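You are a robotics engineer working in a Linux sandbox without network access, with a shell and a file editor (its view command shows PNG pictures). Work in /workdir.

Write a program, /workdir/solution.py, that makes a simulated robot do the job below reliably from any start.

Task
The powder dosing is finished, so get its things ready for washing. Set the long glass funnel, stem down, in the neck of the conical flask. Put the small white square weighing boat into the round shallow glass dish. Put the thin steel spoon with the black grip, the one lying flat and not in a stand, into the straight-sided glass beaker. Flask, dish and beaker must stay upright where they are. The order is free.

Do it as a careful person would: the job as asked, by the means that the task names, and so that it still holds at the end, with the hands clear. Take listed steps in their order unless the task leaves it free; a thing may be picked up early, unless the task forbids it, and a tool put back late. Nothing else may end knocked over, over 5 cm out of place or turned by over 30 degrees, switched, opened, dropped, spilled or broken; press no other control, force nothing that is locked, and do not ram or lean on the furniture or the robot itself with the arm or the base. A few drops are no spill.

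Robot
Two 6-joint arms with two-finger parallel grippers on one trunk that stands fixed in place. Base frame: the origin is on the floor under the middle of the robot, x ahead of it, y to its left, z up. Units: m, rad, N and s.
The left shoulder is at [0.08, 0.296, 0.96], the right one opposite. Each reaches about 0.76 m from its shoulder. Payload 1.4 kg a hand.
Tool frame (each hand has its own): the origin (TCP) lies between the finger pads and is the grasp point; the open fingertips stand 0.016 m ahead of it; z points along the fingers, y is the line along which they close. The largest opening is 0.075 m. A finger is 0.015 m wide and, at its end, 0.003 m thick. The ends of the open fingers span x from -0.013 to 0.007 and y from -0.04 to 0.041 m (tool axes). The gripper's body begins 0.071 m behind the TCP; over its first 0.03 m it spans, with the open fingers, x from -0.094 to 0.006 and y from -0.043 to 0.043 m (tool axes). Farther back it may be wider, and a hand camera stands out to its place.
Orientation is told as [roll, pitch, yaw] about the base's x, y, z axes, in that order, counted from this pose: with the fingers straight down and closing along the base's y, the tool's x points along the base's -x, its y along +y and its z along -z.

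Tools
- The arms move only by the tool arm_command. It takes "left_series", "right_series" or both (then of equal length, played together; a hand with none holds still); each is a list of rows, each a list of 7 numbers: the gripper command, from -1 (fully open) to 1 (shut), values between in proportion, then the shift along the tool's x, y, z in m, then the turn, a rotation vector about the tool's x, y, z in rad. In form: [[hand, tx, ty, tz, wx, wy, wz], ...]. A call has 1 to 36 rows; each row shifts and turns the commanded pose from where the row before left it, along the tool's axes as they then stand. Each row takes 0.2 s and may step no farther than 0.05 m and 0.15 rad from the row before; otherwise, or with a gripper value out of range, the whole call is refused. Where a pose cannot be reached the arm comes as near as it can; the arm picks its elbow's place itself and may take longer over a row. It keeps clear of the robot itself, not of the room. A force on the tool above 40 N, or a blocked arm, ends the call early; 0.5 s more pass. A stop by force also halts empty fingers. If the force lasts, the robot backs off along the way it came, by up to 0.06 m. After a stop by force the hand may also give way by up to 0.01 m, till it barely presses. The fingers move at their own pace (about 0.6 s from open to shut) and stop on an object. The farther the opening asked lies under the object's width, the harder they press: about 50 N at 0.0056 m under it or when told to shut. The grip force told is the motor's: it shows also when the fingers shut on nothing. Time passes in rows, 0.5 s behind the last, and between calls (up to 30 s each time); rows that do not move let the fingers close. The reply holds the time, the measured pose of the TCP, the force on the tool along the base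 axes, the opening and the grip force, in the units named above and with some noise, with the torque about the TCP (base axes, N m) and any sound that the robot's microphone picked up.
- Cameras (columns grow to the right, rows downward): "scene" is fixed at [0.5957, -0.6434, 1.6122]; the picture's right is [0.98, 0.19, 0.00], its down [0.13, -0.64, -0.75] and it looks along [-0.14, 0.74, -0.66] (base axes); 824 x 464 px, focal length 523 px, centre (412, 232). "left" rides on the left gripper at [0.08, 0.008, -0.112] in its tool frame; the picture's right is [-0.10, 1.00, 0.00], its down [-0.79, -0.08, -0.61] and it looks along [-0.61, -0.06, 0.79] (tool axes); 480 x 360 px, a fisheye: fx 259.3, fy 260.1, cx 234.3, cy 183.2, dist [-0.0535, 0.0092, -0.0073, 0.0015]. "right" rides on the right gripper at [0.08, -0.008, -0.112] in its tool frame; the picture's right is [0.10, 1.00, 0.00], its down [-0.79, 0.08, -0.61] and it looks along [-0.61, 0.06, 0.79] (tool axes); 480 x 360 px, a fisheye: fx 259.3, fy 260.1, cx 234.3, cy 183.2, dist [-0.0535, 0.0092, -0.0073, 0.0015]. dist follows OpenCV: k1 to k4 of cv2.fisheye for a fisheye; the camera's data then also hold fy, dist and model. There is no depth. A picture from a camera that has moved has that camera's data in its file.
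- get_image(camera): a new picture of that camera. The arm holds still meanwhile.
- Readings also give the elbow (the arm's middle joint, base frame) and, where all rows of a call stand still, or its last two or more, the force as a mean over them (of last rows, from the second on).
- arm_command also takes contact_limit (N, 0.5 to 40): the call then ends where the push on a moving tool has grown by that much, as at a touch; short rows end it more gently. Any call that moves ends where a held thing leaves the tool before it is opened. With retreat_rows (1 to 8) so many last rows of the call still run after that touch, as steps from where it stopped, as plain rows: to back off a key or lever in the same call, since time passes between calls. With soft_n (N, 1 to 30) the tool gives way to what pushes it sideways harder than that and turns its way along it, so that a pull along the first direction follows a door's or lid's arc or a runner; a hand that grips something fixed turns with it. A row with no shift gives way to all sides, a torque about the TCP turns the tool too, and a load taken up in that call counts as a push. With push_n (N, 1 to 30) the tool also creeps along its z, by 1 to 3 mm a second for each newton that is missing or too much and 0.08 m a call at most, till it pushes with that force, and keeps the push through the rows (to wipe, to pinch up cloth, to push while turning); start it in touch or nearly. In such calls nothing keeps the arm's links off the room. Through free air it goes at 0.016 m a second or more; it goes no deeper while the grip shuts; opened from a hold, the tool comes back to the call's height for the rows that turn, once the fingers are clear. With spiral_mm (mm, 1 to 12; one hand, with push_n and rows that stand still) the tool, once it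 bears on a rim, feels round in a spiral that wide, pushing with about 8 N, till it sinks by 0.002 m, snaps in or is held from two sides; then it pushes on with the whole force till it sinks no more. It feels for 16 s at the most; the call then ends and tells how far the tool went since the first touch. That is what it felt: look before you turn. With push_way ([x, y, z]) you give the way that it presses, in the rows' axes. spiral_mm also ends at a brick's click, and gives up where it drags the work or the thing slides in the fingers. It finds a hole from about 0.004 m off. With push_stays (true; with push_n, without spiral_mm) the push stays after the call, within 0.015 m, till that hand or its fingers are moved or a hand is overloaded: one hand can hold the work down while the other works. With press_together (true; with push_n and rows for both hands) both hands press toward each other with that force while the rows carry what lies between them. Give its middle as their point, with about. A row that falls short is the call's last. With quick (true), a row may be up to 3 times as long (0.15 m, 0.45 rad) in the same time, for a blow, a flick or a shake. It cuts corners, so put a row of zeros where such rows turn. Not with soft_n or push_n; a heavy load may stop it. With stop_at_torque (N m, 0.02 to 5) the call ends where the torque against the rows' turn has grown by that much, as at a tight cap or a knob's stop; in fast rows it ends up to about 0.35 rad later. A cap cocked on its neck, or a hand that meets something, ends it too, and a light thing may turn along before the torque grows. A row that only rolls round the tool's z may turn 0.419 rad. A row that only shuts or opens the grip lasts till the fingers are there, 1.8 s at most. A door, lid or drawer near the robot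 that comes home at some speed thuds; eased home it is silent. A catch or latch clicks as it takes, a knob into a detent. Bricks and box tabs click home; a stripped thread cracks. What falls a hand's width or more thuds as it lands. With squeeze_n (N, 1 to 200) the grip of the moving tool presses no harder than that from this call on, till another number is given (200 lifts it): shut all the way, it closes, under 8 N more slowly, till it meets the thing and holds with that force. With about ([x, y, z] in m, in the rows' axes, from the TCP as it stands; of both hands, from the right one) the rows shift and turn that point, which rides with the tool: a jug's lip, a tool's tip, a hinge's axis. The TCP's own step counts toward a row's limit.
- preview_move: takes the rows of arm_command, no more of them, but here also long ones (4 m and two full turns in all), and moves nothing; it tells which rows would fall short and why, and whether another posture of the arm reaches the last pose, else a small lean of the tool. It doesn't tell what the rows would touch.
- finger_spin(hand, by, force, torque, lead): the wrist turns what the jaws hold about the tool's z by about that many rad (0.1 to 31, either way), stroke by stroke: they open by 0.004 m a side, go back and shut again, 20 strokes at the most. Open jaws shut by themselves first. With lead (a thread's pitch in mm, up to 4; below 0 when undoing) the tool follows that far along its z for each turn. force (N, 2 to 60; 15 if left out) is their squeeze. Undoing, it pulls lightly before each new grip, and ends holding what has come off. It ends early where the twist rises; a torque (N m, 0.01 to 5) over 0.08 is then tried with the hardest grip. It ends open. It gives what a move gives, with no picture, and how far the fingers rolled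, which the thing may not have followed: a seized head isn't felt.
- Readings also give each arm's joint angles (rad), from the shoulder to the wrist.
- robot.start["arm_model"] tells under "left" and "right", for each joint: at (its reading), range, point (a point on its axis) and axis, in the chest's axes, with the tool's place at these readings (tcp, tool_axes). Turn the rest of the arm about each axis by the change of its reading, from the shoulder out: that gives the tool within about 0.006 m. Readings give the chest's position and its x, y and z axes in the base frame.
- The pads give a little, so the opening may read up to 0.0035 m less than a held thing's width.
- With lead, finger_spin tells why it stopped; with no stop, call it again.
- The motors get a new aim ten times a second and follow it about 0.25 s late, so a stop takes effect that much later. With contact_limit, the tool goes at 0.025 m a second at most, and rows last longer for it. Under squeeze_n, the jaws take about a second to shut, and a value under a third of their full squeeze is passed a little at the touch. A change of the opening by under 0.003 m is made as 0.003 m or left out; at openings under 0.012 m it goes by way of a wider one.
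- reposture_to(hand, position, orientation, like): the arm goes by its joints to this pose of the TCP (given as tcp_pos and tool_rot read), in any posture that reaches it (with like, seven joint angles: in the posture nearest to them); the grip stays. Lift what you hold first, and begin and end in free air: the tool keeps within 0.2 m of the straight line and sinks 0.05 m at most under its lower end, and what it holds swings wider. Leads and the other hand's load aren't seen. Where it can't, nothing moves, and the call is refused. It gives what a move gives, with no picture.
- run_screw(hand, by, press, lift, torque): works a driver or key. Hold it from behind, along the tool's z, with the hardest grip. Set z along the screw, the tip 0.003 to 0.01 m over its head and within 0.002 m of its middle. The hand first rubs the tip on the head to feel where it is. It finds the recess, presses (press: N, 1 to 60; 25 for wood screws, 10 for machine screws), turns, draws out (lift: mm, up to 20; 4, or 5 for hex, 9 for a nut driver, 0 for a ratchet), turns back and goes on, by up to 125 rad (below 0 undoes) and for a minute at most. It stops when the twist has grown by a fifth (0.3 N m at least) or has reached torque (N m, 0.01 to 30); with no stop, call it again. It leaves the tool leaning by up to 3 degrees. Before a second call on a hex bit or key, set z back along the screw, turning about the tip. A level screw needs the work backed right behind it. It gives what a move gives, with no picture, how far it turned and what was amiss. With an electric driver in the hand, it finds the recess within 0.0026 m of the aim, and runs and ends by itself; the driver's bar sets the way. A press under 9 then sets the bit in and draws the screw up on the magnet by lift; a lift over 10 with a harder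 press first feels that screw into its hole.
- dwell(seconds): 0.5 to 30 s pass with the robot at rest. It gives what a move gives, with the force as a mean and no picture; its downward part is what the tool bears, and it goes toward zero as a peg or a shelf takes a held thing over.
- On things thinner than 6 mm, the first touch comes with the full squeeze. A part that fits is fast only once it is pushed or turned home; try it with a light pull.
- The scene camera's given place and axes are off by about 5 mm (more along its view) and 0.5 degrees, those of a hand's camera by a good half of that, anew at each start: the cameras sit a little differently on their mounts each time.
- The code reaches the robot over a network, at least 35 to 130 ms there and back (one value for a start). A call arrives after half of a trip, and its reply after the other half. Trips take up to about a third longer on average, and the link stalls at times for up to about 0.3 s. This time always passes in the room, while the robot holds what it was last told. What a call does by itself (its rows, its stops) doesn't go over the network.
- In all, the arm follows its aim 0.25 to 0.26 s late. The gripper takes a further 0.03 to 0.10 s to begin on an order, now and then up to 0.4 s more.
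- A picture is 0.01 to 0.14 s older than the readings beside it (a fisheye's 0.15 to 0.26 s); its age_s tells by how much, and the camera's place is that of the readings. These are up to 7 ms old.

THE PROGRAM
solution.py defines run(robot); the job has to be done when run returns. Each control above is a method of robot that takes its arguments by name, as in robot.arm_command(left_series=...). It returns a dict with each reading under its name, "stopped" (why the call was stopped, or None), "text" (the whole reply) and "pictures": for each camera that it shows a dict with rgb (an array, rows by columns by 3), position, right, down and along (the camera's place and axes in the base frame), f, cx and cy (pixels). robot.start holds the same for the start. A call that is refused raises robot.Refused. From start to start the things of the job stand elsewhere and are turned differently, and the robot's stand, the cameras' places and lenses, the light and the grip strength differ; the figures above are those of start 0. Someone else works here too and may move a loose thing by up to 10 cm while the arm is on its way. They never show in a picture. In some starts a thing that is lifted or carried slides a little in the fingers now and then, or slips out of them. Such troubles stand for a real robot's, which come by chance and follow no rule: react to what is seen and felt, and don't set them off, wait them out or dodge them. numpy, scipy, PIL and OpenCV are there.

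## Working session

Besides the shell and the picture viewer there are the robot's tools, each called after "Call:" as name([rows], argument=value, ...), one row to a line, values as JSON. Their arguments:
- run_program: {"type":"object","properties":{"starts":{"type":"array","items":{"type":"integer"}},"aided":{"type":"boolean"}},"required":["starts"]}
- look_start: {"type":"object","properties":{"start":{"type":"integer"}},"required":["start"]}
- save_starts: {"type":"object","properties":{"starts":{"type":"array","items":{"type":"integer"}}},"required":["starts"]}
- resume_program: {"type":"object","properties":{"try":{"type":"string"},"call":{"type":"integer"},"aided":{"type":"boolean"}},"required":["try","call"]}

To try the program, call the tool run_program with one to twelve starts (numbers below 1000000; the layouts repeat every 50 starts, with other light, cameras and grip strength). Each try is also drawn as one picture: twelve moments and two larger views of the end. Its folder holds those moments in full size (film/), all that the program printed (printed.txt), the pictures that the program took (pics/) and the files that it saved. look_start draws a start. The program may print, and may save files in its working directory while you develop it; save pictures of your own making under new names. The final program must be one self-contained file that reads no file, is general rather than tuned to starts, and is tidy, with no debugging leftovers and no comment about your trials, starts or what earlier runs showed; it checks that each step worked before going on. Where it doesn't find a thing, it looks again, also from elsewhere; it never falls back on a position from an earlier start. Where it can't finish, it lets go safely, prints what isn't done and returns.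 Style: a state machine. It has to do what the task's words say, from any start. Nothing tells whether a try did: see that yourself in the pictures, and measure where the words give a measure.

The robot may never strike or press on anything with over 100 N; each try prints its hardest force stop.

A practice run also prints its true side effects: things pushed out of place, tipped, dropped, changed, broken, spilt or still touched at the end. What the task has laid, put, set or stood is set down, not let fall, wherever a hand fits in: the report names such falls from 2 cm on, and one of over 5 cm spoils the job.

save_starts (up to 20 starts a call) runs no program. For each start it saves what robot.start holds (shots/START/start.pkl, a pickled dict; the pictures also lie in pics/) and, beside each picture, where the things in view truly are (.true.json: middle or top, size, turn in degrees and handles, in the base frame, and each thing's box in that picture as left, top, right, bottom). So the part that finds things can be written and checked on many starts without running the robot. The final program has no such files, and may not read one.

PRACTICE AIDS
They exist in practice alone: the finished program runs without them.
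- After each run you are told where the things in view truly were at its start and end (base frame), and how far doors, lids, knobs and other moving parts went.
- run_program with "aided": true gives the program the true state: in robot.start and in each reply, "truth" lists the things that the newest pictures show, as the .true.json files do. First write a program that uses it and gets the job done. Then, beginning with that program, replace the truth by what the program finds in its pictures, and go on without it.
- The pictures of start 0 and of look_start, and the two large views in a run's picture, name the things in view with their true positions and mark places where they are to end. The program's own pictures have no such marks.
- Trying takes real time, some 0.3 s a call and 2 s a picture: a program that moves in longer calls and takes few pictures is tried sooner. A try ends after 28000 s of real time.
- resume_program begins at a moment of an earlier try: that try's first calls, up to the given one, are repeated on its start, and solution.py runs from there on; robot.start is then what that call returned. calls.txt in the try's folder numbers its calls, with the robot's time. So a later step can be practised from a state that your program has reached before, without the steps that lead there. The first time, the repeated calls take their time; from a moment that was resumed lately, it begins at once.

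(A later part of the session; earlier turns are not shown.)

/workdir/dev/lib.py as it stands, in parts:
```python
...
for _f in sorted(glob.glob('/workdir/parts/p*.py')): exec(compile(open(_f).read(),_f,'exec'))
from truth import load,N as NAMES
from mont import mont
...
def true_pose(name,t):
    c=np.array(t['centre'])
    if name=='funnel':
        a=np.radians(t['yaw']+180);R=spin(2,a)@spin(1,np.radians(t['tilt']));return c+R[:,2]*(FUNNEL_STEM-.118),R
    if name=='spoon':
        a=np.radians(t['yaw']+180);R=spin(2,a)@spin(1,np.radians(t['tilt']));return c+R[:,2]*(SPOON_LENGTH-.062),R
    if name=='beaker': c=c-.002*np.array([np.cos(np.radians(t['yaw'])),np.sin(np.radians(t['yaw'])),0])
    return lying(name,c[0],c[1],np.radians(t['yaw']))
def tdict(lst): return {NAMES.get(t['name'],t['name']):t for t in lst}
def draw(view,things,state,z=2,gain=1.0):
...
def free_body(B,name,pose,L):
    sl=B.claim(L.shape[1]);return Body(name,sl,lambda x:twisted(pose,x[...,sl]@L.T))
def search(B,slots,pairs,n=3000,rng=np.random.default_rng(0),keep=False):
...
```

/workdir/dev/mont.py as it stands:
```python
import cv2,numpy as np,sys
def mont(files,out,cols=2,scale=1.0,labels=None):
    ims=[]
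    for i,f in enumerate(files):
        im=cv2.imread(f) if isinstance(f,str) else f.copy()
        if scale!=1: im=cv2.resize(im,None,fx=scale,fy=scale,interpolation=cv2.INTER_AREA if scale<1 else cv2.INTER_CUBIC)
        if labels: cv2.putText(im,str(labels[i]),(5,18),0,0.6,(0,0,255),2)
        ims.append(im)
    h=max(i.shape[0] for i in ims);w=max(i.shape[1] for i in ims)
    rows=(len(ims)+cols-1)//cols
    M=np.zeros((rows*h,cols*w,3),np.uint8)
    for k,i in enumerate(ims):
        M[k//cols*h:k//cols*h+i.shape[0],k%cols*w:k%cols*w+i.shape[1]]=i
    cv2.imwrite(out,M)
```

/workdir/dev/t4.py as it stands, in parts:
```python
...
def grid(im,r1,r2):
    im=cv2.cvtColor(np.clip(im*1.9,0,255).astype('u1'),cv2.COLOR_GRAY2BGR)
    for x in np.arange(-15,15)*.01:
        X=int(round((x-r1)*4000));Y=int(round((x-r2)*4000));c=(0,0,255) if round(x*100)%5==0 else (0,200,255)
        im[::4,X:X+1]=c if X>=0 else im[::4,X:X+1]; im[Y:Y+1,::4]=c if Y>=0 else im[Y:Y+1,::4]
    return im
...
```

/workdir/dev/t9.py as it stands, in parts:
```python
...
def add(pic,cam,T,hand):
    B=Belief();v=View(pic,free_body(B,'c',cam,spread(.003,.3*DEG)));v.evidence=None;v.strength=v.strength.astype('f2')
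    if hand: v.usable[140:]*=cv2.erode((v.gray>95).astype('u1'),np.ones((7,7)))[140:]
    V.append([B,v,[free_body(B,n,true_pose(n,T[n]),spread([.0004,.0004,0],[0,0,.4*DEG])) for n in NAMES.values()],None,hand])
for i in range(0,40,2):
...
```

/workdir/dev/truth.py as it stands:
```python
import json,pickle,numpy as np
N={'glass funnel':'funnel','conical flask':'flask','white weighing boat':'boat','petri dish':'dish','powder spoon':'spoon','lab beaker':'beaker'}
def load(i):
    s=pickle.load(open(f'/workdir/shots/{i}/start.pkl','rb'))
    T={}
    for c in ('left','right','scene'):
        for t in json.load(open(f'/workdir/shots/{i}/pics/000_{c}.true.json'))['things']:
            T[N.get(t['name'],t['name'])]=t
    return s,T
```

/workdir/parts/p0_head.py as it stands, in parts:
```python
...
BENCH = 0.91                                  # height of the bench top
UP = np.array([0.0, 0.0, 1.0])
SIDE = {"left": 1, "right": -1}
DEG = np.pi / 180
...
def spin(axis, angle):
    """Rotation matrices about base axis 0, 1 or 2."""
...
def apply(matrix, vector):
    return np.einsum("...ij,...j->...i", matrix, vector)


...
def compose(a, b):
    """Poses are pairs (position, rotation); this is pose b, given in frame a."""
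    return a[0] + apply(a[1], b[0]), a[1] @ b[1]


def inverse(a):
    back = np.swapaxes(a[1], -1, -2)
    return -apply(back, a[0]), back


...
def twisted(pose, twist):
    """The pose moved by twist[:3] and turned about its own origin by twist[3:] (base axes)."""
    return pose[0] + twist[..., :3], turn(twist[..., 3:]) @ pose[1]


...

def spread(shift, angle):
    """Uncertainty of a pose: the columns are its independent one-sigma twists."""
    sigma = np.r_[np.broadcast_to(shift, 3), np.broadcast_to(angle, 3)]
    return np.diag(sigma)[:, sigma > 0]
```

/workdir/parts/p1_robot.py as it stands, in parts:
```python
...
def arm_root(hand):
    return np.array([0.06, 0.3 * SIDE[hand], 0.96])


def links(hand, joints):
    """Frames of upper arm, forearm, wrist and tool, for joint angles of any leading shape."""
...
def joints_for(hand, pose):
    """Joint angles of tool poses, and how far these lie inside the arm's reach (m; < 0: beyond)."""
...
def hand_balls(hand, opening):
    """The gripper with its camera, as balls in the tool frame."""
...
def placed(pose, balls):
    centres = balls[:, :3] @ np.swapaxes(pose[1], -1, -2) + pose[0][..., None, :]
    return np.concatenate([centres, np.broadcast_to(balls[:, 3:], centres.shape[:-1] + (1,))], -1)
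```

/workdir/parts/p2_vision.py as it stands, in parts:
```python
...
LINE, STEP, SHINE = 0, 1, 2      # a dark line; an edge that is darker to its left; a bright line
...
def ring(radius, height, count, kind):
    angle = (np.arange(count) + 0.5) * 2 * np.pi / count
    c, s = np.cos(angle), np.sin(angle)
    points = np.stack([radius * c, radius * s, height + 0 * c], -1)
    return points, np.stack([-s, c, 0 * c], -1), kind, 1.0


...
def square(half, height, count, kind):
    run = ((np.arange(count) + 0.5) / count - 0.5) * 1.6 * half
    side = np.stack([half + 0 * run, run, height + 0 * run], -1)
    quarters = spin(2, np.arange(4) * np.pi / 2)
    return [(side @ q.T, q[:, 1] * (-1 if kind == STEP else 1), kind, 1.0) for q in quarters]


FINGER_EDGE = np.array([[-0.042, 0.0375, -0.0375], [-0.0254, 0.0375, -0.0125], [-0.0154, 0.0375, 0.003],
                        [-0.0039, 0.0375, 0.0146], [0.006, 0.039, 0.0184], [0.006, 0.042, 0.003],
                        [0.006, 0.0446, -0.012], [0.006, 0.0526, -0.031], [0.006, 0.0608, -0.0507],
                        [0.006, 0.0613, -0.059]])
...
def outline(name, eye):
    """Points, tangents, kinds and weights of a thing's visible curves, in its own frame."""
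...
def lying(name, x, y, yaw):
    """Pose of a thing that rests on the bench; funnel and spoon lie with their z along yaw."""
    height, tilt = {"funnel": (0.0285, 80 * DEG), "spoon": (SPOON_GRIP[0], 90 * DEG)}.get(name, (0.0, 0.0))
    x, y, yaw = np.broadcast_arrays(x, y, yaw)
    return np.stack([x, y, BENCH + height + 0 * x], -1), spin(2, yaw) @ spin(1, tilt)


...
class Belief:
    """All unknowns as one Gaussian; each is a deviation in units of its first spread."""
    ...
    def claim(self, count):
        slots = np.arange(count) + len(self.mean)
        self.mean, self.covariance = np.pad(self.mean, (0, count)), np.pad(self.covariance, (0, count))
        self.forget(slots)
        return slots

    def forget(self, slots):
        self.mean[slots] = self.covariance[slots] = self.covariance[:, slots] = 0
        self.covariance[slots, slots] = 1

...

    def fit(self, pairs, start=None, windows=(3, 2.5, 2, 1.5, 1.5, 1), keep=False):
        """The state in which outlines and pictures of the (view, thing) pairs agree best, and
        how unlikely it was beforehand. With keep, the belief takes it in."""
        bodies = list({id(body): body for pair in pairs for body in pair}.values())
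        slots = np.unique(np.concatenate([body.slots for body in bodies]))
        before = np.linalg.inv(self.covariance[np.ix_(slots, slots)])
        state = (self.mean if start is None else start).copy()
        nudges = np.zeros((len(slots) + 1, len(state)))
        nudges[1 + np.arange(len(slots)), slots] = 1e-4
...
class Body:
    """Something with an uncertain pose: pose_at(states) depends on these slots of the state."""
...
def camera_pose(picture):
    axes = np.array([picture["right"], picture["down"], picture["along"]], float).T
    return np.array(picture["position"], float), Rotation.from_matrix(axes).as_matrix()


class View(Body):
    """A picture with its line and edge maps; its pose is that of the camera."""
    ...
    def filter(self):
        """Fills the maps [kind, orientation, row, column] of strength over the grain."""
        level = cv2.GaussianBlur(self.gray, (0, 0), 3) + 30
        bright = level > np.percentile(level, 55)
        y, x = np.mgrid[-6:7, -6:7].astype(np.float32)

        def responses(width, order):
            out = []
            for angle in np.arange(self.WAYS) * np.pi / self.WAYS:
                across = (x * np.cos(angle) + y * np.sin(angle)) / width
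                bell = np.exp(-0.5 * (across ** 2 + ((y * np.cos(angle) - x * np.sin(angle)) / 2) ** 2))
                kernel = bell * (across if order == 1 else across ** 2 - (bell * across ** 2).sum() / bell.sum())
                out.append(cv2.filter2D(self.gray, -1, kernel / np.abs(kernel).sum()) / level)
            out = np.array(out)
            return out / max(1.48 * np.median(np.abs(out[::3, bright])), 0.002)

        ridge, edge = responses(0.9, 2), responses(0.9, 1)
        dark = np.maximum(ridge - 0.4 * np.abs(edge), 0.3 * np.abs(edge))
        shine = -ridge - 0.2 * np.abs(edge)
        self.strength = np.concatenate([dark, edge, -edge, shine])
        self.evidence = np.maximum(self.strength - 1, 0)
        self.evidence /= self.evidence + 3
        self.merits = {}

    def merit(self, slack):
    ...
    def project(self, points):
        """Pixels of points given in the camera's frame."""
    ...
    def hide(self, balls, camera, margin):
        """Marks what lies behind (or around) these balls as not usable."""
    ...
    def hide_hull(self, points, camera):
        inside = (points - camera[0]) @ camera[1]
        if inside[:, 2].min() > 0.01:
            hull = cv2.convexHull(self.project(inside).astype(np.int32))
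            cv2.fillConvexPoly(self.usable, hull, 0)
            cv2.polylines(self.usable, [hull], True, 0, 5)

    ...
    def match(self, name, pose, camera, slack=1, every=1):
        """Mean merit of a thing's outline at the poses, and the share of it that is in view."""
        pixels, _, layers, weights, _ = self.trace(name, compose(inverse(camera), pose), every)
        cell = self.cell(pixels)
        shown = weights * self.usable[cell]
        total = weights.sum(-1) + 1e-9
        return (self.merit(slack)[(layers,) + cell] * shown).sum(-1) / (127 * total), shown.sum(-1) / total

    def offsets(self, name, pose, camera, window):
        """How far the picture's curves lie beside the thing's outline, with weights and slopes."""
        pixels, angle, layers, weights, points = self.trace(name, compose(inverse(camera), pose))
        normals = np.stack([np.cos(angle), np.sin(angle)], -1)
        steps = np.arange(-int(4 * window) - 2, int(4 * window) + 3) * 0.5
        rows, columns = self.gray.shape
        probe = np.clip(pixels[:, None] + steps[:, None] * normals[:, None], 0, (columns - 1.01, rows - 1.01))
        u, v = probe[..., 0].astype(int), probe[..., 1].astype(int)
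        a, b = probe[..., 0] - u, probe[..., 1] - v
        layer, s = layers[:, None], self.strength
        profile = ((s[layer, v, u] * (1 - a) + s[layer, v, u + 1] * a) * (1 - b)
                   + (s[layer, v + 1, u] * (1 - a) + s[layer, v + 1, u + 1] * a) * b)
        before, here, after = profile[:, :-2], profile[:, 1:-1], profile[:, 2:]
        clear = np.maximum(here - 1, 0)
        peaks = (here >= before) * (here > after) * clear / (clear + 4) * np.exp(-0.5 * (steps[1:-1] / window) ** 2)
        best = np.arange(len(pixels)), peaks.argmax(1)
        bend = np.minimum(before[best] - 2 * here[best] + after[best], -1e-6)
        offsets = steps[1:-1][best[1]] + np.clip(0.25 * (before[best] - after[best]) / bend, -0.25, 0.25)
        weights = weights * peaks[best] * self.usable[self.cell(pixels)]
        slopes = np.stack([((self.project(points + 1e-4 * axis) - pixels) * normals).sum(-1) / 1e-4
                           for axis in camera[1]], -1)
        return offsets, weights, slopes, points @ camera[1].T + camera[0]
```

```bash
cd /workdir; python - <<'E'
s=open('parts/p0_head.py').read()
a=s.index('def spread(')
s=s[:a]+'''def spread(shift, angle):
    """Uncertainty of a pose, as a twist of standard deviations."""
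    return np.r_[np.broadcast_to(shift, 3), np.broadcast_to(angle, 3)]


'''
open('parts/p0_head.py','w').write(s)
s=open('parts/p2_vision.py').read()
a=s.index('    def forget(self');b=s.index('    def fit(self')
s=s[:a]+'''    def forget(self, slots, kept=0.0):
        """Lets these unknowns take new values, which keep the given share of the old ones."""
        self.mean[slots] *= kept
        self.covariance[slots] *= kept
        self.covariance[:, slots] *= kept
        self.covariance[slots, slots] += 1 - kept ** 2

    def loosen(self, slots, by):
        self.covariance[slots, slots] += np.square(by)

    def draws(self, slots, count, rng):
        """Random states in which these slots vary; the first one is the mean."""
        root = np.linalg.cholesky(self.covariance[np.ix_(slots, slots)] + 1e-12 * np.eye(len(slots)))
        states = np.tile(self.mean, (count, 1))
        states[1:, slots] += 1.2 * rng.normal(size=(count - 1, len(slots))) @ root.T
        return states

'''+s[b:]
open('parts/p2_vision.py','w').write(s)
s=open('dev/lib.py').read()
s=s.replace("sl=B.claim(L.shape[1]);return Body(name,sl,lambda x:twisted(pose,x[...,sl]@L.T))","sl=B.claim(6);return Body(name,sl,lambda x:twisted(pose,x[...,sl]*L))")
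open('dev/lib.py','w').write(s)
E
cat > parts/p3_world.py <<'E'
# ---------------------------------------------------------------------- what the robot knows

NAMES = ("beaker", "funnel", "flask", "dish", "spoon", "boat")
BENCH_AREA = np.array([[0.33, -0.56], [0.9, 0.56]])
SEEN, FOUND = 0.2, 0.27           # merit that confirms a thing at its place, and that finds one anew
ON_BENCH = spread([0.02, 0.02, 0], [0, 0, 10 * DEG])


class Arm:
    """One arm: its readings and, by the belief's calibration, where it truly is."""

    ZEROS = 2 * DEG                                           # spreads: of the joints' zeros,
    SAG = 0.003                                               # of their give per N m,
    ROOT = spread(0.006, 0.3 * DEG)                           # of the arm's footing,
    PLAY = np.array([0.15, 0.15, 0.2, 0.3, 0.35, 0.35]) * DEG  # of the joints from stop to stop
    MOUNT = spread([0.003, 0.002, 0.0035], 0.3 * DEG)         # and of the camera on the hand

    def __init__(self, hand, belief, start):
        self.hand, self.belief = hand, belief
        self.slots, self.mount_slots = belief.claim(21), belief.claim(6)
        self.joints, self.grip, self.load = self.joints_in(start), -1.0, None
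        self.opening, self.force = start[hand + "_opening"], np.array(start[hand + "_force"])
        self.mount = compose(inverse(links(hand, self.joints)[3]), camera_pose(start["pictures"][hand]))

    def joints_in(self, reading):
        q, s = reading[self.hand + "_joint angles"], -SIDE[self.hand]
        return np.array([s * q[0], q[1], q[3], q[4], s * (q[5] - np.pi / 2), s * q[6]])

    def read(self, reading):
        joints = self.joints_in(reading)
        travel = np.linalg.norm(joints - self.joints)
        if travel > 0.004:
            self.belief.forget(self.slots[15:], 0.9 * np.exp(-travel / 0.7))
        self.joints = joints
        self.opening, self.force = reading[self.hand + "_opening"], np.array(reading[self.hand + "_force"])

    def joint_errors(self, joints, states):
        upper, fore, wrist, tool = links(self.hand, joints)
        s, e, w, h = (np.sum(point * spin(2, joints[..., 0])[..., 0], -1) for point in
                      (upper[0], fore[0], wrist[0], tool[0] - apply(tool[1], HAND - 0.05 * UP)))
        torques = 9.8 * np.stack([1.1 * e + 0.5 * w + 1.45 * h - 3.05 * s, 0.5 * w + 1.45 * h - 1.95 * e,
                                  1.2 * (h - w)], -1)
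        v = states[..., self.slots]
        sag = (0.002 + self.SAG * v[..., 6:9]) * torques
        return self.ZEROS * v[..., :6] + self.PLAY * v[..., 15:] + sag @ np.eye(6)[1:4]

    def footing(self, states):
        root = arm_root(self.hand), np.eye(3)
        return compose(twisted(root, self.ROOT * states[..., self.slots[9:15]]), inverse(root))

    def frames(self, joints, states=None):
        """True frames of the links for joint readings."""
        states = self.belief.mean if states is None else states
        footing = self.footing(states)
        return [compose(footing, frame) for frame in links(self.hand, joints + self.joint_errors(joints, states))]

    def tool(self, states=None):
        return self.frames(self.joints, states)[3]

    def mount_at(self, states):
        return twisted(self.mount, self.MOUNT * states[..., self.mount_slots])

    def camera(self):
        return Body(self.hand, np.r_[self.slots, self.mount_slots],
                    lambda states: compose(self.tool(states), self.mount_at(states)))

    def solve(self, pose):
        """Joint readings that truly put the tool at the poses, and their room to the limits (rad)."""
        true, reach = joints_for(self.hand, compose(inverse(self.footing(self.belief.mean)), pose))
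        joints = true - self.joint_errors(true - self.joint_errors(true, self.belief.mean), self.belief.mean)
        room = np.minimum(joints - JOINT_LOW, JOINT_HIGH - joints).min(-1)
        return joints, np.where(reach > 0, room, np.minimum(room, 0) + 10 * reach)

    def balls(self, joints, opening):
        frames = self.frames(joints)
        return np.concatenate([placed(frame, balls) for frame, balls in
                               zip(frames, LINK_BALLS + (hand_balls(self.hand, opening),))], -2)


class Thing(Body):
    """One of the job's things; it rests somewhere or rides in a hand."""

    def __init__(self, name, belief):
        super().__init__(name, belief.claim(6), None)
        self.own, self.belief = self.slots, belief
        self.known = self.placed = False
        self.holder, self.seen_by = None, set()

    def pose(self):
        return self.pose_at(self.belief.mean)

    def rest(self, pose, doubt):
        self.belief.forget(self.own)
        self.slots, self.doubt, self.known, self.holder = self.own, doubt, True, None
        self.pose_at = lambda states: twisted(pose, doubt * states[..., self.own])

    def ride(self, arm, grip, doubt):
        self.belief.forget(self.own)
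        self.slots, self.doubt, self.holder = np.r_[self.own, arm.slots], doubt, arm
        self.pose_at = lambda states: compose(arm.tool(states), twisted(grip, doubt * states[..., self.own]))

    def grip(self):
        return compose(inverse(self.holder.tool()), self.pose())

    def loosen(self, by):
        self.belief.loosen(self.own, np.divide(by, self.doubt, out=np.zeros(6), where=self.doubt > 0))


class World:
    """Keeps track of arms, cameras and things."""

    def __init__(self, robot):
        self.robot, self.belief, self.rng = robot, Belief(), np.random.default_rng(0)
        self.arms = {hand: Arm(hand, self.belief, robot.start) for hand in SIDE}
        self.things = {name: Thing(name, self.belief) for name in NAMES}
        slots, given = self.belief.claim(6), camera_pose(robot.start["pictures"]["scene"])
        doubt = spread(0.006, 0.45 * DEG)
        self.scene = Body("scene", slots, lambda states: twisted(given, doubt * states[..., slots]))

    def calibrate_mount(self, arm, picture):
        """Finds how the camera sits on its hand from the open fingers in its picture."""
        view = View(picture, Body(arm.hand, arm.mount_slots, arm.mount_at))
        fingers = Body("gripper", arm.mount_slots, lambda states: twisted((np.zeros(3), np.eye(3)), 0 * states[..., :6]))
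        merit, _, state = self.best_fit(view, fingers)
        if merit > SEEN:
            self.belief.fit([(view, fingers)], state, (1.5, 1), keep=True)

    def view(self, camera, picture):
        """The picture, with all that the robot's own body hides marked."""
        view = View(picture, self.scene if camera == "scene" else self.arms[camera].camera())
        eye = view.pose_at(self.belief.mean)
        for arm in self.arms.values():
            if arm.hand != camera:
                view.hide(arm.balls(arm.joints, arm.opening), eye, 0.004)
                continue
            mount = arm.mount_at(self.belief.mean)
            finger = np.vstack([FINGER_EDGE, [[-0.06, 0.0375, -0.06], [0.006, 0.0375, -0.06]]])
            for side in (1, -1):
                view.hide_hull((finger + [0, (arm.opening - OPEN) / 2, 0]) * [1, side, 1], mount)
            view.hide_hull(np.array(list(itertools.product((-0.09, 0.008), (-0.062, 0.062), (-0.057, -0.07)))), mount)
        return view

    def best_fit(self, view, thing, count=1200):
        """The best match of a thing near its believed pose: merit, share in view and state."""
        states = self.belief.draws(np.union1d(view.slots, thing.slots), count, self.rng)
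        rough = view.match(thing.name, thing.pose_at(states), view.pose_at(states), 2, 2)[0]
        best = -np.inf, 0.0, 0.0, None
        for k in [0, *np.argsort(-rough)[:3]]:
            state, cost = self.belief.fit([(view, thing)], states[k])
            merit, share = view.match(thing.name, thing.pose_at(state), view.pose_at(state))
            if merit - 0.004 * cost > best[0] and cost < 30:
                best = merit - 0.004 * cost, merit / max(share, 0.3), share, state
        return best[1:]

    def sweep(self, view, name, area, yaws):
        """The best place for a thing on this part of the bench: merit and pose."""
        eye = view.pose_at(self.belief.mean)
        middle = np.r_[area.mean(0), BENCH]
        step = np.clip(3.2 * np.linalg.norm(middle - eye[0]) / view.focal[0], 0.004, 0.006)
        x, y = (grid.ravel() for grid in np.meshgrid(*(np.arange(a, b, step) for a, b in area.T)))
        spots = (np.stack([x, y, BENCH + 0 * x], -1) - eye[0]) @ eye[1]
        inside = (spots[:, 2] > 0) & (np.abs(view.project(spots) - view.centre) < view.centre + 20).all(1)
        x, y, rough = x[inside], y[inside], []
        for yaw, part in itertools.product(yaws, range(0, len(x), 4000)):
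            xs, ys = x[part:part + 4000], y[part:part + 4000]
            merit = view.match(name, lying(name, xs, ys, yaw), eye, 2, 2)[0]
            rough += [(merit[k], xs[k], ys[k], yaw) for k in np.argsort(-merit)[:12]]
        trial, tried, best = Thing(name, Belief()), [], (0.0, None)
        fixed = Body(view.name, trial.own, lambda states: twisted(eye, 0 * states))
        camera = view.slots, view.pose_at
        view.slots, view.pose_at = fixed.slots, fixed.pose_at
        for _, *place in sorted(rough, reverse=True):
            if len(tried) < 12 and all(np.abs(np.subtract(place, old) / [0.008, 0.008, 0.15]).max() > 1 for old in tried):
                tried.append(place)
                trial.rest(lying(name, *place), ON_BENCH + spread([0, 0, 0.004], 0))
                pose = trial.pose_at(trial.belief.fit([(view, trial)])[0])
                merit, share = view.match(name, pose, eye)
                DBG.append((merit / max(share, 0.75), share, pose))
                if merit / max(share, 0.75) > best[0]:
                    best = merit / max(share, 0.75), lying(name, *pose[0][:2], np.arctan2(-pose[1][0, 1], pose[1][1, 1]))
        view.slots, view.pose_at = camera
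        return best
DBG=[]
E
cd dev; cat > t11.py <<'E'
import lib,sys
from lib import *
class R: pass
Y=dict(funnel=np.array([-5,0,5])*DEG,spoon=np.array([-5,0,5])*DEG,boat=np.arange(0,90,18)*DEG)
for i in range(int(sys.argv[1]),40,2):
    R.start,T=load(i);t0=time.time();W=World(R)
    v=W.view('scene',R.start['pictures']['scene']);o=[]
    for n in NAMES.values():
        lib.DBG.clear();m,p=W.sweep(v,n,BENCH_AREA,Y.get(n,[0]));tp=true_pose(n,T[n])
        good=[(a,s) for a,s,q in lib.DBG if np.linalg.norm((q[0]-tp[0])[:2])<.03];bad=[a for a,s,q in lib.DBG if np.linalg.norm((q[0]-tp[0])[:2])>=.03]
        g=max(good) if good else (0,0);b=max(bad) if bad else 0
        o.append(f"{n[:3]} {g[0]:.2f}/{b:.2f}{'' if g[1]>.9 else '(%.1f)'%g[1]}{'!' if b>g[0] else ''}")
    print(i,*o,round(time.time()-t0),flush=True)
E
sed -i 's/from truth import load,N as NAMES/from truth import load,N as TN/; s/NAMES.get/TN.get/' lib.py; sed -i 's/NAMES.values()/NAMES/' t11.py
export OMP_NUM_THREADS=1; python t11.py 0 > a0.txt 2>&1 & python t11.py 1 > a1.txt 2>&1; wait; sort -n a0.txt a1.txt
```

```text
0 bea 0.53/0.34 fun 0.62/0.27 fla 0.61/0.25 dis 0.60/0.30 spo 0.57/0.36 boa 0.49/0.36 2
1 bea 0.49/0.26 fun 0.52/0.19 fla 0.59/0.20 dis 0.65/0.35 spo 0.57/0.38 boa 0.49/0.41 2
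2 bea 0.52/0.27 fun 0.53/0.24 fla 0.56/0.27 dis 0.67/0.35 spo 0.59/0.44 boa 0.34/0.37! 2
3 bea 0.54/0.20 fun 0.47/0.18 fla 0.52/0.19 dis 0.59/0.52 spo 0.57/0.34 boa 0.43/0.41 1
4 bea 0.57/0.26 fun 0.51/0.27 fla 0.58/0.22 dis 0.69/0.52 spo 0.57/0.39 boa 0.60/0.31 2
5 bea 0.53/0.30 fun 0.58/0.17 fla 0.58/0.22 dis 0.67/0.33 spo 0.58/0.33 boa 0.61/0.32 2
6 bea 0.50/0.27 fun 0.54/0.26 fla 0.55/0.22 dis 0.64/0.41 spo 0.52/0.38 boa 0.60/0.32 2
7 bea 0.52/0.27 fun 0.57/0.23 fla 0.51/0.23(0.9) dis 0.59/0.47 spo 0.57/0.32 boa 0.53/0.40 2
8 bea 0.41/0.29 fun 0.50/0.22 fla 0.52/0.20 dis 0.61/0.32 spo 0.53/0.33 boa 0.37/0.44! 2
9 bea 0.49/0.28 fun 0.49/0.19 fla 0.53/0.20 dis 0.68/0.28 spo 0.58/0.37 boa 0.47/0.38 1
10 bea 0.55/0.25 fun 0.46/0.23 fla 0.52/0.25 dis 0.68/0.42 spo 0.57/0.31 boa 0.54/0.32 2
11 bea 0.48/0.27 fun 0.50/0.20 fla 0.55/0.23 dis 0.63/0.45 spo 0.51/0.44 boa 0.57/0.39(0.9) 2
12 bea 0.50/0.30 fun 0.57/0.21 fla 0.49/0.22 dis 0.66/0.30 spo 0.59/0.41 boa 0.42/0.41 1
13 bea 0.51/0.25 fun 0.47/0.26 fla 0.56/0.27 dis 0.62/0.50 spo 0.53/0.35 boa 0.41/0.28 1
14 bea 0.50/0.30 fun 0.55/0.21 fla 0.51/0.25 dis 0.68/0.38 spo 0.53/0.37 boa 0.59/0.38 1
15 bea 0.48/0.26 fun 0.54/0.18(0.9) fla 0.58/0.24 dis 0.65/0.33 spo 0.55/0.43 boa 0.45/0.34 2
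16 bea 0.57/0.27 fun 0.53/0.20 fla 0.57/0.27 dis 0.67/0.47 spo 0.63/0.43 boa 0.36/0.37! 2
17 bea 0.57/0.24 fun 0.53/0.25 fla 0.51/0.22 dis 0.69/0.35 spo 0.58/0.36 boa 0.63/0.31 1
18 bea 0.51/0.23 fun 0.54/0.29 fla 0.52/0.20 dis 0.67/0.31 spo 0.62/0.41 boa 0.37/0.32 2
19 bea 0.55/0.28 fun 0.49/0.20 fla 0.55/0.24 dis 0.69/0.35 spo 0.57/0.44 boa 0.42/0.36 2
20 bea 0.54/0.31 fun 0.59/0.23 fla 0.57/0.24 dis 0.64/0.51 spo 0.58/0.38 boa 0.56/0.36 2
21 bea 0.52/0.24 fun 0.48/0.20 fla 0.55/0.23 dis 0.66/0.54 spo 0.55/0.36 boa 0.52/0.30 1
22 bea 0.53/0.20 fun 0.53/0.18 fla 0.58/0.22 dis 0.68/0.32 spo 0.58/0.42 boa 0.46/0.36 1
23 bea 0.42/0.23 fun 0.57/0.26 fla 0.50/0.21 dis 0.65/0.24 spo 0.57/0.38 boa 0.52/0.43 1
24 bea 0.52/0.26 fun 0.50/0.19 fla 0.53/0.21 dis 0.64/0.53 spo 0.56/0.34 boa 0.00/0.40(0.0)! 2
25 bea 0.56/0.29 fun 0.55/0.22 fla 0.57/0.23 dis 0.69/0.38 spo 0.53/0.30 boa 0.62/0.43 1
26 bea 0.50/0.32 fun 0.49/0.21 fla 0.59/0.22 dis 0.58/0.32 spo 0.60/0.39 boa 0.38/0.39! 1
27 bea 0.55/0.27 fun 0.54/0.26 fla 0.55/0.22 dis 0.64/0.53 spo 0.58/0.37 boa 0.60/0.40 1
28 bea 0.57/0.25 fun 0.44/0.22 fla 0.56/0.21 dis 0.70/0.54 spo 0.58/0.39 boa 0.56/0.32 2
29 bea 0.52/0.30 fun 0.48/0.18 fla 0.54/0.22 dis 0.58/0.42 spo 0.57/0.41 boa 0.38/0.35 2
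30 bea 0.53/0.28 fun 0.51/0.19 fla 0.57/0.18 dis 0.60/0.45 spo 0.60/0.44 boa 0.29/0.36! 2
31 bea 0.53/0.22 fun 0.44/0.21 fla 0.51/0.24 dis 0.70/0.53 spo 0.57/0.34 boa 0.52/0.38 2
32 bea 0.50/0.26 fun 0.52/0.20 fla 0.61/0.23 dis 0.65/0.28 spo 0.59/0.38 boa 0.51/0.30 1
33 bea 0.55/0.32 fun 0.59/0.23 fla 0.57/0.26 dis 0.69/0.27 spo 0.61/0.35 boa 0.38/0.46! 1
34 bea 0.41/0.29 fun 0.57/0.25 fla 0.53/0.27 dis 0.65/0.31 spo 0.58/0.33 boa 0.45/0.45 2
35 bea 0.51/0.34 fun 0.53/0.21 fla 0.50/0.16 dis 0.68/0.45 spo 0.59/0.42 boa 0.43/0.31 2
36 bea 0.49/0.30 fun 0.49/0.27 fla 0.53/0.22 dis 0.66/0.46 spo 0.57/0.40(0.9) boa 0.49/0.28 2
37 bea 0.53/0.22 fun 0.49/0.17 fla 0.56/0.20 dis 0.67/0.28 spo 0.59/0.35 boa 0.46/0.39 2
38 bea 0.52/0.24 fun 0.54/0.16 fla 0.60/0.25 dis 0.70/0.29 spo 0.60/0.37 boa 0.46/0.28 2
39 bea 0.53/0.31 fun 0.57/0.22 fla 0.58/0.27 dis 0.66/0.48 spo 0.58/0.35 boa 0.58/0.29 1
```

```bash
cd /workdir/dev; cat > t12.py <<'E'
import lib,sys
from lib import *
class R: pass
ims=[];lab=[]
def crop(v,pic,p,h=20):
    u=v.project((p-v.pose_at(W.belief.mean)[0])@v.pose_at(W.belief.mean)[1]);im=cv2.getRectSubPix(np.ascontiguousarray(pic['rgb'][...,::-1]),(2*h,2*h),(float(u[0]),float(u[1])))
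    return cv2.resize(im,(160,160),interpolation=cv2.INTER_CUBIC)
for i in (1,2,3,7,8,12,16,18,23,24,25,26,29,30,33,34):
    R.start,T=load(i);W=World(R);pic=R.start['pictures']['scene'];v=W.view('scene',pic);n='boat'
    lib.DBG.clear();m,p=W.sweep(v,n,BENCH_AREA,np.arange(0,90,18)*DEG);tp=true_pose(n,T[n])
    bad=max([(a,k) for k,(a,s,q) in enumerate(lib.DBG) if np.linalg.norm((q[0]-tp[0])[:2])>=.03])
    ims+=[crop(v,pic,tp[0]),crop(v,pic,lib.DBG[bad[1]][2][0])];lab+=[i,'%.2f'%bad[0]]
mont(ims,'z.png',cols=8,labels=lab)
E
python t12.py
```

```text
(no output)
```

View /workdir/dev/z.png

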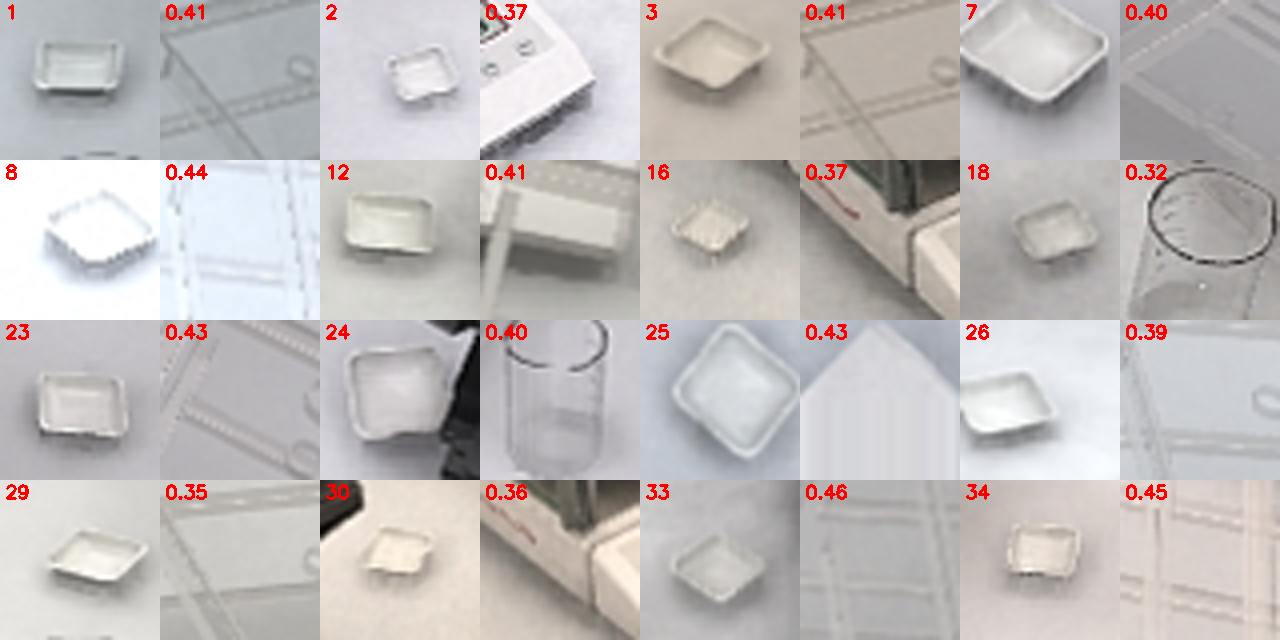

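```bash
cd /workdir; python - <<'E'
s=open('parts/p3_world.py').read()
a=s.index('    def sweep(self')
s=s[:a]+'''    def track(self, view, thing):
        """Whether the view shows the thing about where it is believed to be; None if it can't tell."""
        share = view.match(thing.name, thing.pose(), view.pose_at(self.belief.mean))[1]
        if share < 0.3:
            return None
        merit, share, state = self.best_fit(view, thing)
        NOTE(view, thing, merit, share)
        if merit < SEEN:
            return False if share > 0.5 else None
        self.belief.fit([(view, thing)], state, (1.5, 1), keep=True)
        thing.seen_by.add(view.name)
        return True

    def sweep(self, view, name, area, yaws):
        """The best place for a thing on this part of the bench, with its merit."""
        eye = view.pose_at(self.belief.mean)
        x, y = (grid.ravel() for grid in np.meshgrid(*(np.arange(a, b, 0.005) for a, b in area.T)))
        spots = (np.stack([x, y, BENCH + 0 * x], -1) - eye[0]) @ eye[1]
        inside = (spots[:, 2] > 0) & (np.abs(view.project(spots) - view.centre) < view.centre + 20).all(1)
        x, y, rough = x[inside], y[inside], []
        for yaw, part in itertools.product(yaws, range(0, len(x), 4000)):
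            poses = lying(name, x[part:part + 4000], y[part:part + 4000], yaw)
            merit = view.match(name, poses, eye, 2 if view.name == "scene" else 3, 2)[0] - view.doubt(name, poses, eye)
            rough += [(merit[k], *poses[0][k, :2], yaw) for k in np.argsort(-merit)[:12]]
        self.trial.name, tried, best = name, [], (0.0, None)
        for _, *place in sorted(rough, reverse=True):
            if len(tried) < 10 and all((np.abs(np.subtract(place, old)) > [0.008, 0.008, 0.15]).any() for old in tried):
                tried.append(place)
                self.trial.rest(lying(name, *place), ON_BENCH)
                state, cost = self.belief.fit([(view, self.trial)], windows=(4, 3, 2.5, 2, 1.5, 1))
                pose, camera = self.trial.pose_at(state), view.pose_at(state)
                merit, share = view.match(name, pose, camera)
                merit = merit / max(share, 0.75) - view.doubt(name, pose, camera) - 0.004 * cost
                DBG.append((merit, share, pose))
                if merit > best[0]:
                    best = merit, pose
        return best

    def find(self, view, thing):
        """Searches the bench in this view for a thing that is unknown or has left its place."""
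        area, yaw = BENCH_AREA, 0.0
        if thing.known:
            position, axes = thing.pose()
            area = np.clip(position[:2] + [[-0.14], [0.14]], *BENCH_AREA)
            yaw = np.arctan2(-axes[0, 1], axes[1, 1])
        rounds = {"boat": [np.arange(0, 90, 15)], "funnel": [np.arange(-10, 11, 5), np.arange(15, 350, 5)],
                  "spoon": [np.arange(-12, 13, 6), np.arange(18, 348, 6)]}.get(thing.name, [np.zeros(1)])
        usable, eye = view.usable.copy(), view.pose_at(self.belief.mean)
        for other in self.things.values():
            if other is not thing and view.name in other.seen_by:
                points = outline(other.name, compose(inverse(other.pose()), eye)[0])[0]
                view.hide(placed(other.pose(), np.c_[points, np.full(len(points), 0.001)]), eye, 0)
        for yaws in rounds:
            merit, pose = self.sweep(view, thing.name, area, yaw + yaws * DEG)
            if merit > FOUND[thing.name]:
                break
        view.usable = usable
        if merit > FOUND[thing.name]:
            NOTE(view, thing, merit, -1)
            thing.rest(pose, ON_BENCH)
            thing.seen_by, thing.placed = set(), False
            self.track(view, thing)

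    def study(self, view):
        """Takes in all that one view shows."""
        missing = [thing for thing in self.things.values() if thing.known]
        for thing in missing:
            thing.seen_by.discard(view.name)
            thing.loosen(spread(0.0004, 0.2 * DEG))
        for _ in range(2):
            missing = [thing for thing in missing if self.track(view, thing) is False]
        for thing in self.things.values():
            if not thing.known or thing in missing and thing.holder is None:
                self.find(view, thing)
DBG=[]
def NOTE(*a): pass
'''
s=s.replace('''SEEN, FOUND = 0.2, 0.27           # merit that confirms a thing at its place, and that finds one anew
''','''SEEN = 0.22                       # merit that confirms a thing at its place, and those that find one anew
FOUND = {"beaker": 0.33, "funnel": 0.32, "flask": 0.32, "dish": 0.38, "spoon": 0.33, "boat": 0.22}
''')
s=s.replace('''        slots, given =''','''        self.trial = Thing(None, self.belief)
        slots, given =''')
open('parts/p3_world.py','w').write(s)
s=open('parts/p2_vision.py').read()
s=s.replace('''        self.merits = {}
''','''        self.busy = np.maximum(self.evidence.max(0) - 0.25, 0)
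        self.merits = {}
''')
s=s.replace('''    def offsets(self''','''    def doubt(self, name, pose, camera):
        """What speaks against a find: clutter around the boat or dish, a spoon's grip that is not black."""
        seen = compose(inverse(camera), pose)

        def values(picture, points):
            cell = self.cell(self.project(points @ np.swapaxes(seen[1], -1, -2) + seen[0][..., None, :]))
            return picture[cell], self.usable[cell]

        if name == "spoon":
            grip = values(self.gray, np.vstack([np.eye(3), -np.eye(3)]) * 0.006)[0].mean(-1)
            around = np.median(values(self.gray, np.array([[0.014, y, z] for y in (-0.04, 0.04)
                                                           for z in (-0.09, -0.05, 0.0, 0.04)]))[0], -1)
            return np.clip(grip / (around + 1) - 0.5, 0, 0.5)
        if name in ("boat", "dish"):
            busy, usable = values(self.busy, ring(0.048 if name == "boat" else 0.058, 0.005, 24, LINE)[0])
            return 1.5 * (busy * usable).sum(-1) / np.maximum(usable.sum(-1), 8)
        return 0.0

    def offsets(self''')
open('parts/p2_vision.py','w').write(s)
E
cd dev; cat > t11.py <<'E'
import lib,sys
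from lib import *
class R: pass
for i in range(int(sys.argv[1]),40,2):
    R.start,T=load(i);t0=time.time();W=World(R)
    v=W.view('scene',R.start['pictures']['scene']);o=[]
    for n in NAMES:
        lib.DBG.clear();W.find(v,W.things[n]);tp=true_pose(n,T[n])
        good=[(a,s) for a,s,q in lib.DBG if np.linalg.norm((q[0]-tp[0])[:2])<.03];bad=[a for a,s,q in lib.DBG if np.linalg.norm((q[0]-tp[0])[:2])>=.03]
        g=max(good) if good else (0,0);b=max(bad) if bad else 0
        o.append(f"{n[:3]} {g[0]:.2f}/{b:.2f}{'' if g[1]>.9 else '(%.1f)'%g[1]}{'!' if b>g[0] else ''}")
    print(i,*o,round(time.time()-t0),flush=True)
E
export OMP_NUM_THREADS=1; python t11.py 0 > a0.txt 2>&1 & python t11.py 1 > a1.txt 2>&1; wait; sort -n a0.txt a1.txt
```

```text
0 bea 0.52/0.34 fun 0.61/0.00 fla 0.59/0.17 dis 0.39/0.17 spo 0.57/0.30 boa 0.20/0.20 3
1 bea 0.49/0.30 fun 0.52/0.17 fla 0.58/0.19 dis 0.43/0.02 spo 0.57/0.37 boa 0.31/0.17 3
2 bea 0.52/0.27 fun 0.53/0.25 fla 0.55/0.24 dis 0.43/0.23 spo 0.59/0.39 boa 0.14/0.09 3
3 bea 0.53/0.21 fun 0.47/0.23 fla 0.51/0.18 dis 0.26/0.10 spo 0.57/0.39 boa 0.27/0.10 3
4 bea 0.57/0.30 fun 0.51/0.28 fla 0.57/0.16 dis 0.68/0.06 spo 0.57/0.37 boa 0.59/0.00 3
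5 bea 0.53/0.30 fun 0.57/0.00 fla 0.57/0.19 dis 0.67/0.14 spo 0.57/0.00 boa 0.42/0.10 2
6 bea 0.50/0.30 fun 0.54/0.23 fla 0.56/0.20 dis 0.62/0.06 spo 0.51/0.00 boa 0.50/0.08 2
7 bea 0.51/0.23 fun 0.56/0.20 fla 0.52/0.16(0.9) dis 0.58/0.20 spo 0.57/0.34 boa 0.47/0.00 2
8 bea 0.41/0.29 fun 0.50/0.16 fla 0.52/0.17 dis 0.36/0.02 spo 0.53/0.27 boa 0.22/0.05 2
9 bea 0.47/0.30 fun 0.48/0.17 fla 0.52/0.18 dis 0.55/0.03 spo 0.58/0.36 boa 0.33/-0.01 3
10 bea 0.55/0.26 fun 0.46/0.24 fla 0.52/0.26 dis 0.67/0.07 spo 0.57/0.00 boa 0.48/0.22 3
11 bea 0.47/0.26 fun 0.50/0.19 fla 0.54/0.23 dis 0.47/0.09 spo 0.51/0.13 boa 0.33/0.33(0.9) 3
12 bea 0.50/0.31 fun 0.57/0.00 fla 0.49/0.18 dis 0.39/0.07 spo 0.58/0.34 boa 0.08/0.07 3
13 bea 0.51/0.27 fun 0.48/0.26 fla 0.55/0.19 dis 0.50/0.03 spo 0.53/0.00 boa 0.30/0.03 2
14 bea 0.49/0.30 fun 0.54/0.20 fla 0.51/0.24 dis 0.67/0.06 spo 0.52/0.00 boa 0.49/0.28 3
15 bea 0.47/0.26 fun 0.54/0.17(0.9) fla 0.57/0.17 dis 0.57/0.05 spo 0.55/0.26 boa 0.00/0.22(0.0)! 3
16 bea 0.57/0.33 fun 0.53/0.23 fla 0.57/0.20 dis 0.48/0.09 spo 0.63/0.40 boa 0.14/-0.03 3
17 bea 0.56/0.23 fun 0.52/0.27 fla 0.51/0.22 dis 0.67/0.09 spo 0.58/0.34(0.9) boa 0.62/0.00 2
18 bea 0.51/0.25 fun 0.54/0.27 fla 0.52/0.22 dis 0.50/0.06 spo 0.62/0.42 boa 0.24/0.11 3
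19 bea 0.55/0.30 fun 0.49/0.20 fla 0.55/0.22 dis 0.57/0.04 spo 0.56/0.43 boa 0.04/0.13! 3
20 bea 0.54/0.31 fun 0.59/0.21 fla 0.58/0.20 dis 0.63/0.14 spo 0.58/0.00 boa 0.25/0.15 3
21 bea 0.52/0.29 fun 0.48/0.14 fla 0.55/0.21 dis 0.61/0.04 spo 0.55/0.00 boa 0.50/0.00 3
22 bea 0.53/0.27 fun 0.53/0.00 fla 0.57/0.21 dis 0.50/0.16 spo 0.58/0.37 boa 0.11/0.06 3
23 bea 0.41/0.26 fun 0.56/0.26 fla 0.51/0.20 dis 0.47/0.10 spo 0.57/0.36 boa 0.42/0.00 3
24 bea 0.52/0.26 fun 0.50/0.22 fla 0.52/0.17 dis 0.50/0.05 spo 0.56/0.34 boa 0.20/0.14(0.5) 3
25 bea 0.56/0.29 fun 0.55/0.22 fla 0.58/0.16 dis 0.67/0.10 spo 0.53/0.09 boa 0.61/0.38 3
26 bea 0.51/0.30 fun 0.49/0.25 fla 0.55/0.20 dis 0.19/0.09(0.8) spo 0.60/0.41 boa 0.22/0.20 3
27 bea 0.55/0.28 fun 0.54/0.27 fla 0.55/0.21 dis 0.41/0.05 spo 0.57/0.27 boa 0.54/0.04 3
28 bea 0.57/0.31 fun 0.45/0.22 fla 0.56/0.20 dis 0.67/0.06 spo 0.58/0.38 boa 0.56/0.30 3
29 bea 0.52/0.32 fun 0.48/0.27 fla 0.54/0.16 dis 0.34/0.10 spo 0.57/0.40 boa 0.19/0.16 3
30 bea 0.53/0.29 fun 0.52/0.19 fla 0.57/0.19 dis 0.36/0.07 spo 0.60/0.45 boa 0.09/0.14! 3
31 bea 0.54/0.23 fun 0.44/0.21 fla 0.52/0.23 dis 0.67/0.09 spo 0.57/0.35 boa 0.50/0.14 3
32 bea 0.50/0.28 fun 0.52/0.18 fla 0.60/0.23 dis 0.40/0.06 spo 0.59/0.36 boa 0.29/0.10 3
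33 bea 0.54/0.33 fun 0.59/0.24 fla 0.57/0.19 dis 0.49/0.05 spo 0.60/0.35 boa 0.06/0.12! 3
34 bea 0.40/0.29 fun 0.57/0.29 fla 0.52/0.26 dis 0.45/0.11 spo 0.58/0.34 boa 0.20/0.10 3
35 bea 0.52/0.35 fun 0.53/0.00 fla 0.53/0.17 dis 0.43/0.05 spo 0.59/0.37 boa 0.25/0.08 3
36 bea 0.50/0.30 fun 0.50/0.27 fla 0.54/0.18 dis 0.41/0.06 spo 0.57/0.40(0.9) boa 0.40/0.14 3
37 bea 0.53/0.28 fun 0.49/0.00 fla 0.55/0.20 dis 0.42/0.03 spo 0.59/0.35 boa 0.32/0.00 3
38 bea 0.52/0.24 fun 0.54/0.25 fla 0.60/0.21 dis 0.58/0.11 spo 0.60/0.35 boa 0.30/0.06 3
39 bea 0.53/0.31 fun 0.57/0.22 fla 0.57/0.27 dis 0.65/0.08 spo 0.58/0.26 boa 0.58/0.00 3
```

```bash
cd /workdir/dev; cat > t12.py <<'E'
import lib,sys
from lib import *
class R: pass
ims=[];lab=[]
def crop(v,img,p,h=32):
    u=v.project((p-v.pose_at(W.belief.mean)[0])@v.pose_at(W.belief.mean)[1]);im=cv2.getRectSubPix(np.ascontiguousarray(img),(2*h,2*h),(float(u[0]),float(u[1])))
    return cv2.resize(im,(160,160),interpolation=cv2.INTER_CUBIC)
for i in (2,3,12,16,18,19,26,30,33,14,25,28,11,15,0,35):
    R.start,T=load(i);W=World(R);pic=R.start['pictures']['scene'];v=W.view('scene',pic);img=pic['rgb'][...,::-1]
    for n in NAMES:
        lib.DBG.clear();W.find(v,W.things[n]);tp=true_pose(n,T[n])
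        bad=[(a,k) for k,(a,s,q) in enumerate(lib.DBG) if np.linalg.norm((q[0]-tp[0])[:2])>=.03]
        if n in('spoon','boat'):
            b=max(bad) if bad else (0,0);ims+=[crop(v,img,lib.DBG[b[1]][2][0])];lab+=['%d %s %.2f'%(i,n[0],b[0])]
    ims+=[crop(v,cv2.cvtColor((v.busy*400).clip(0,255).astype('u1'),cv2.COLOR_GRAY2BGR),tp[0])];lab+=['']
mont(ims,'z.png',cols=9,labels=lab)
E
python t12.py
```

```text
(no output)
```

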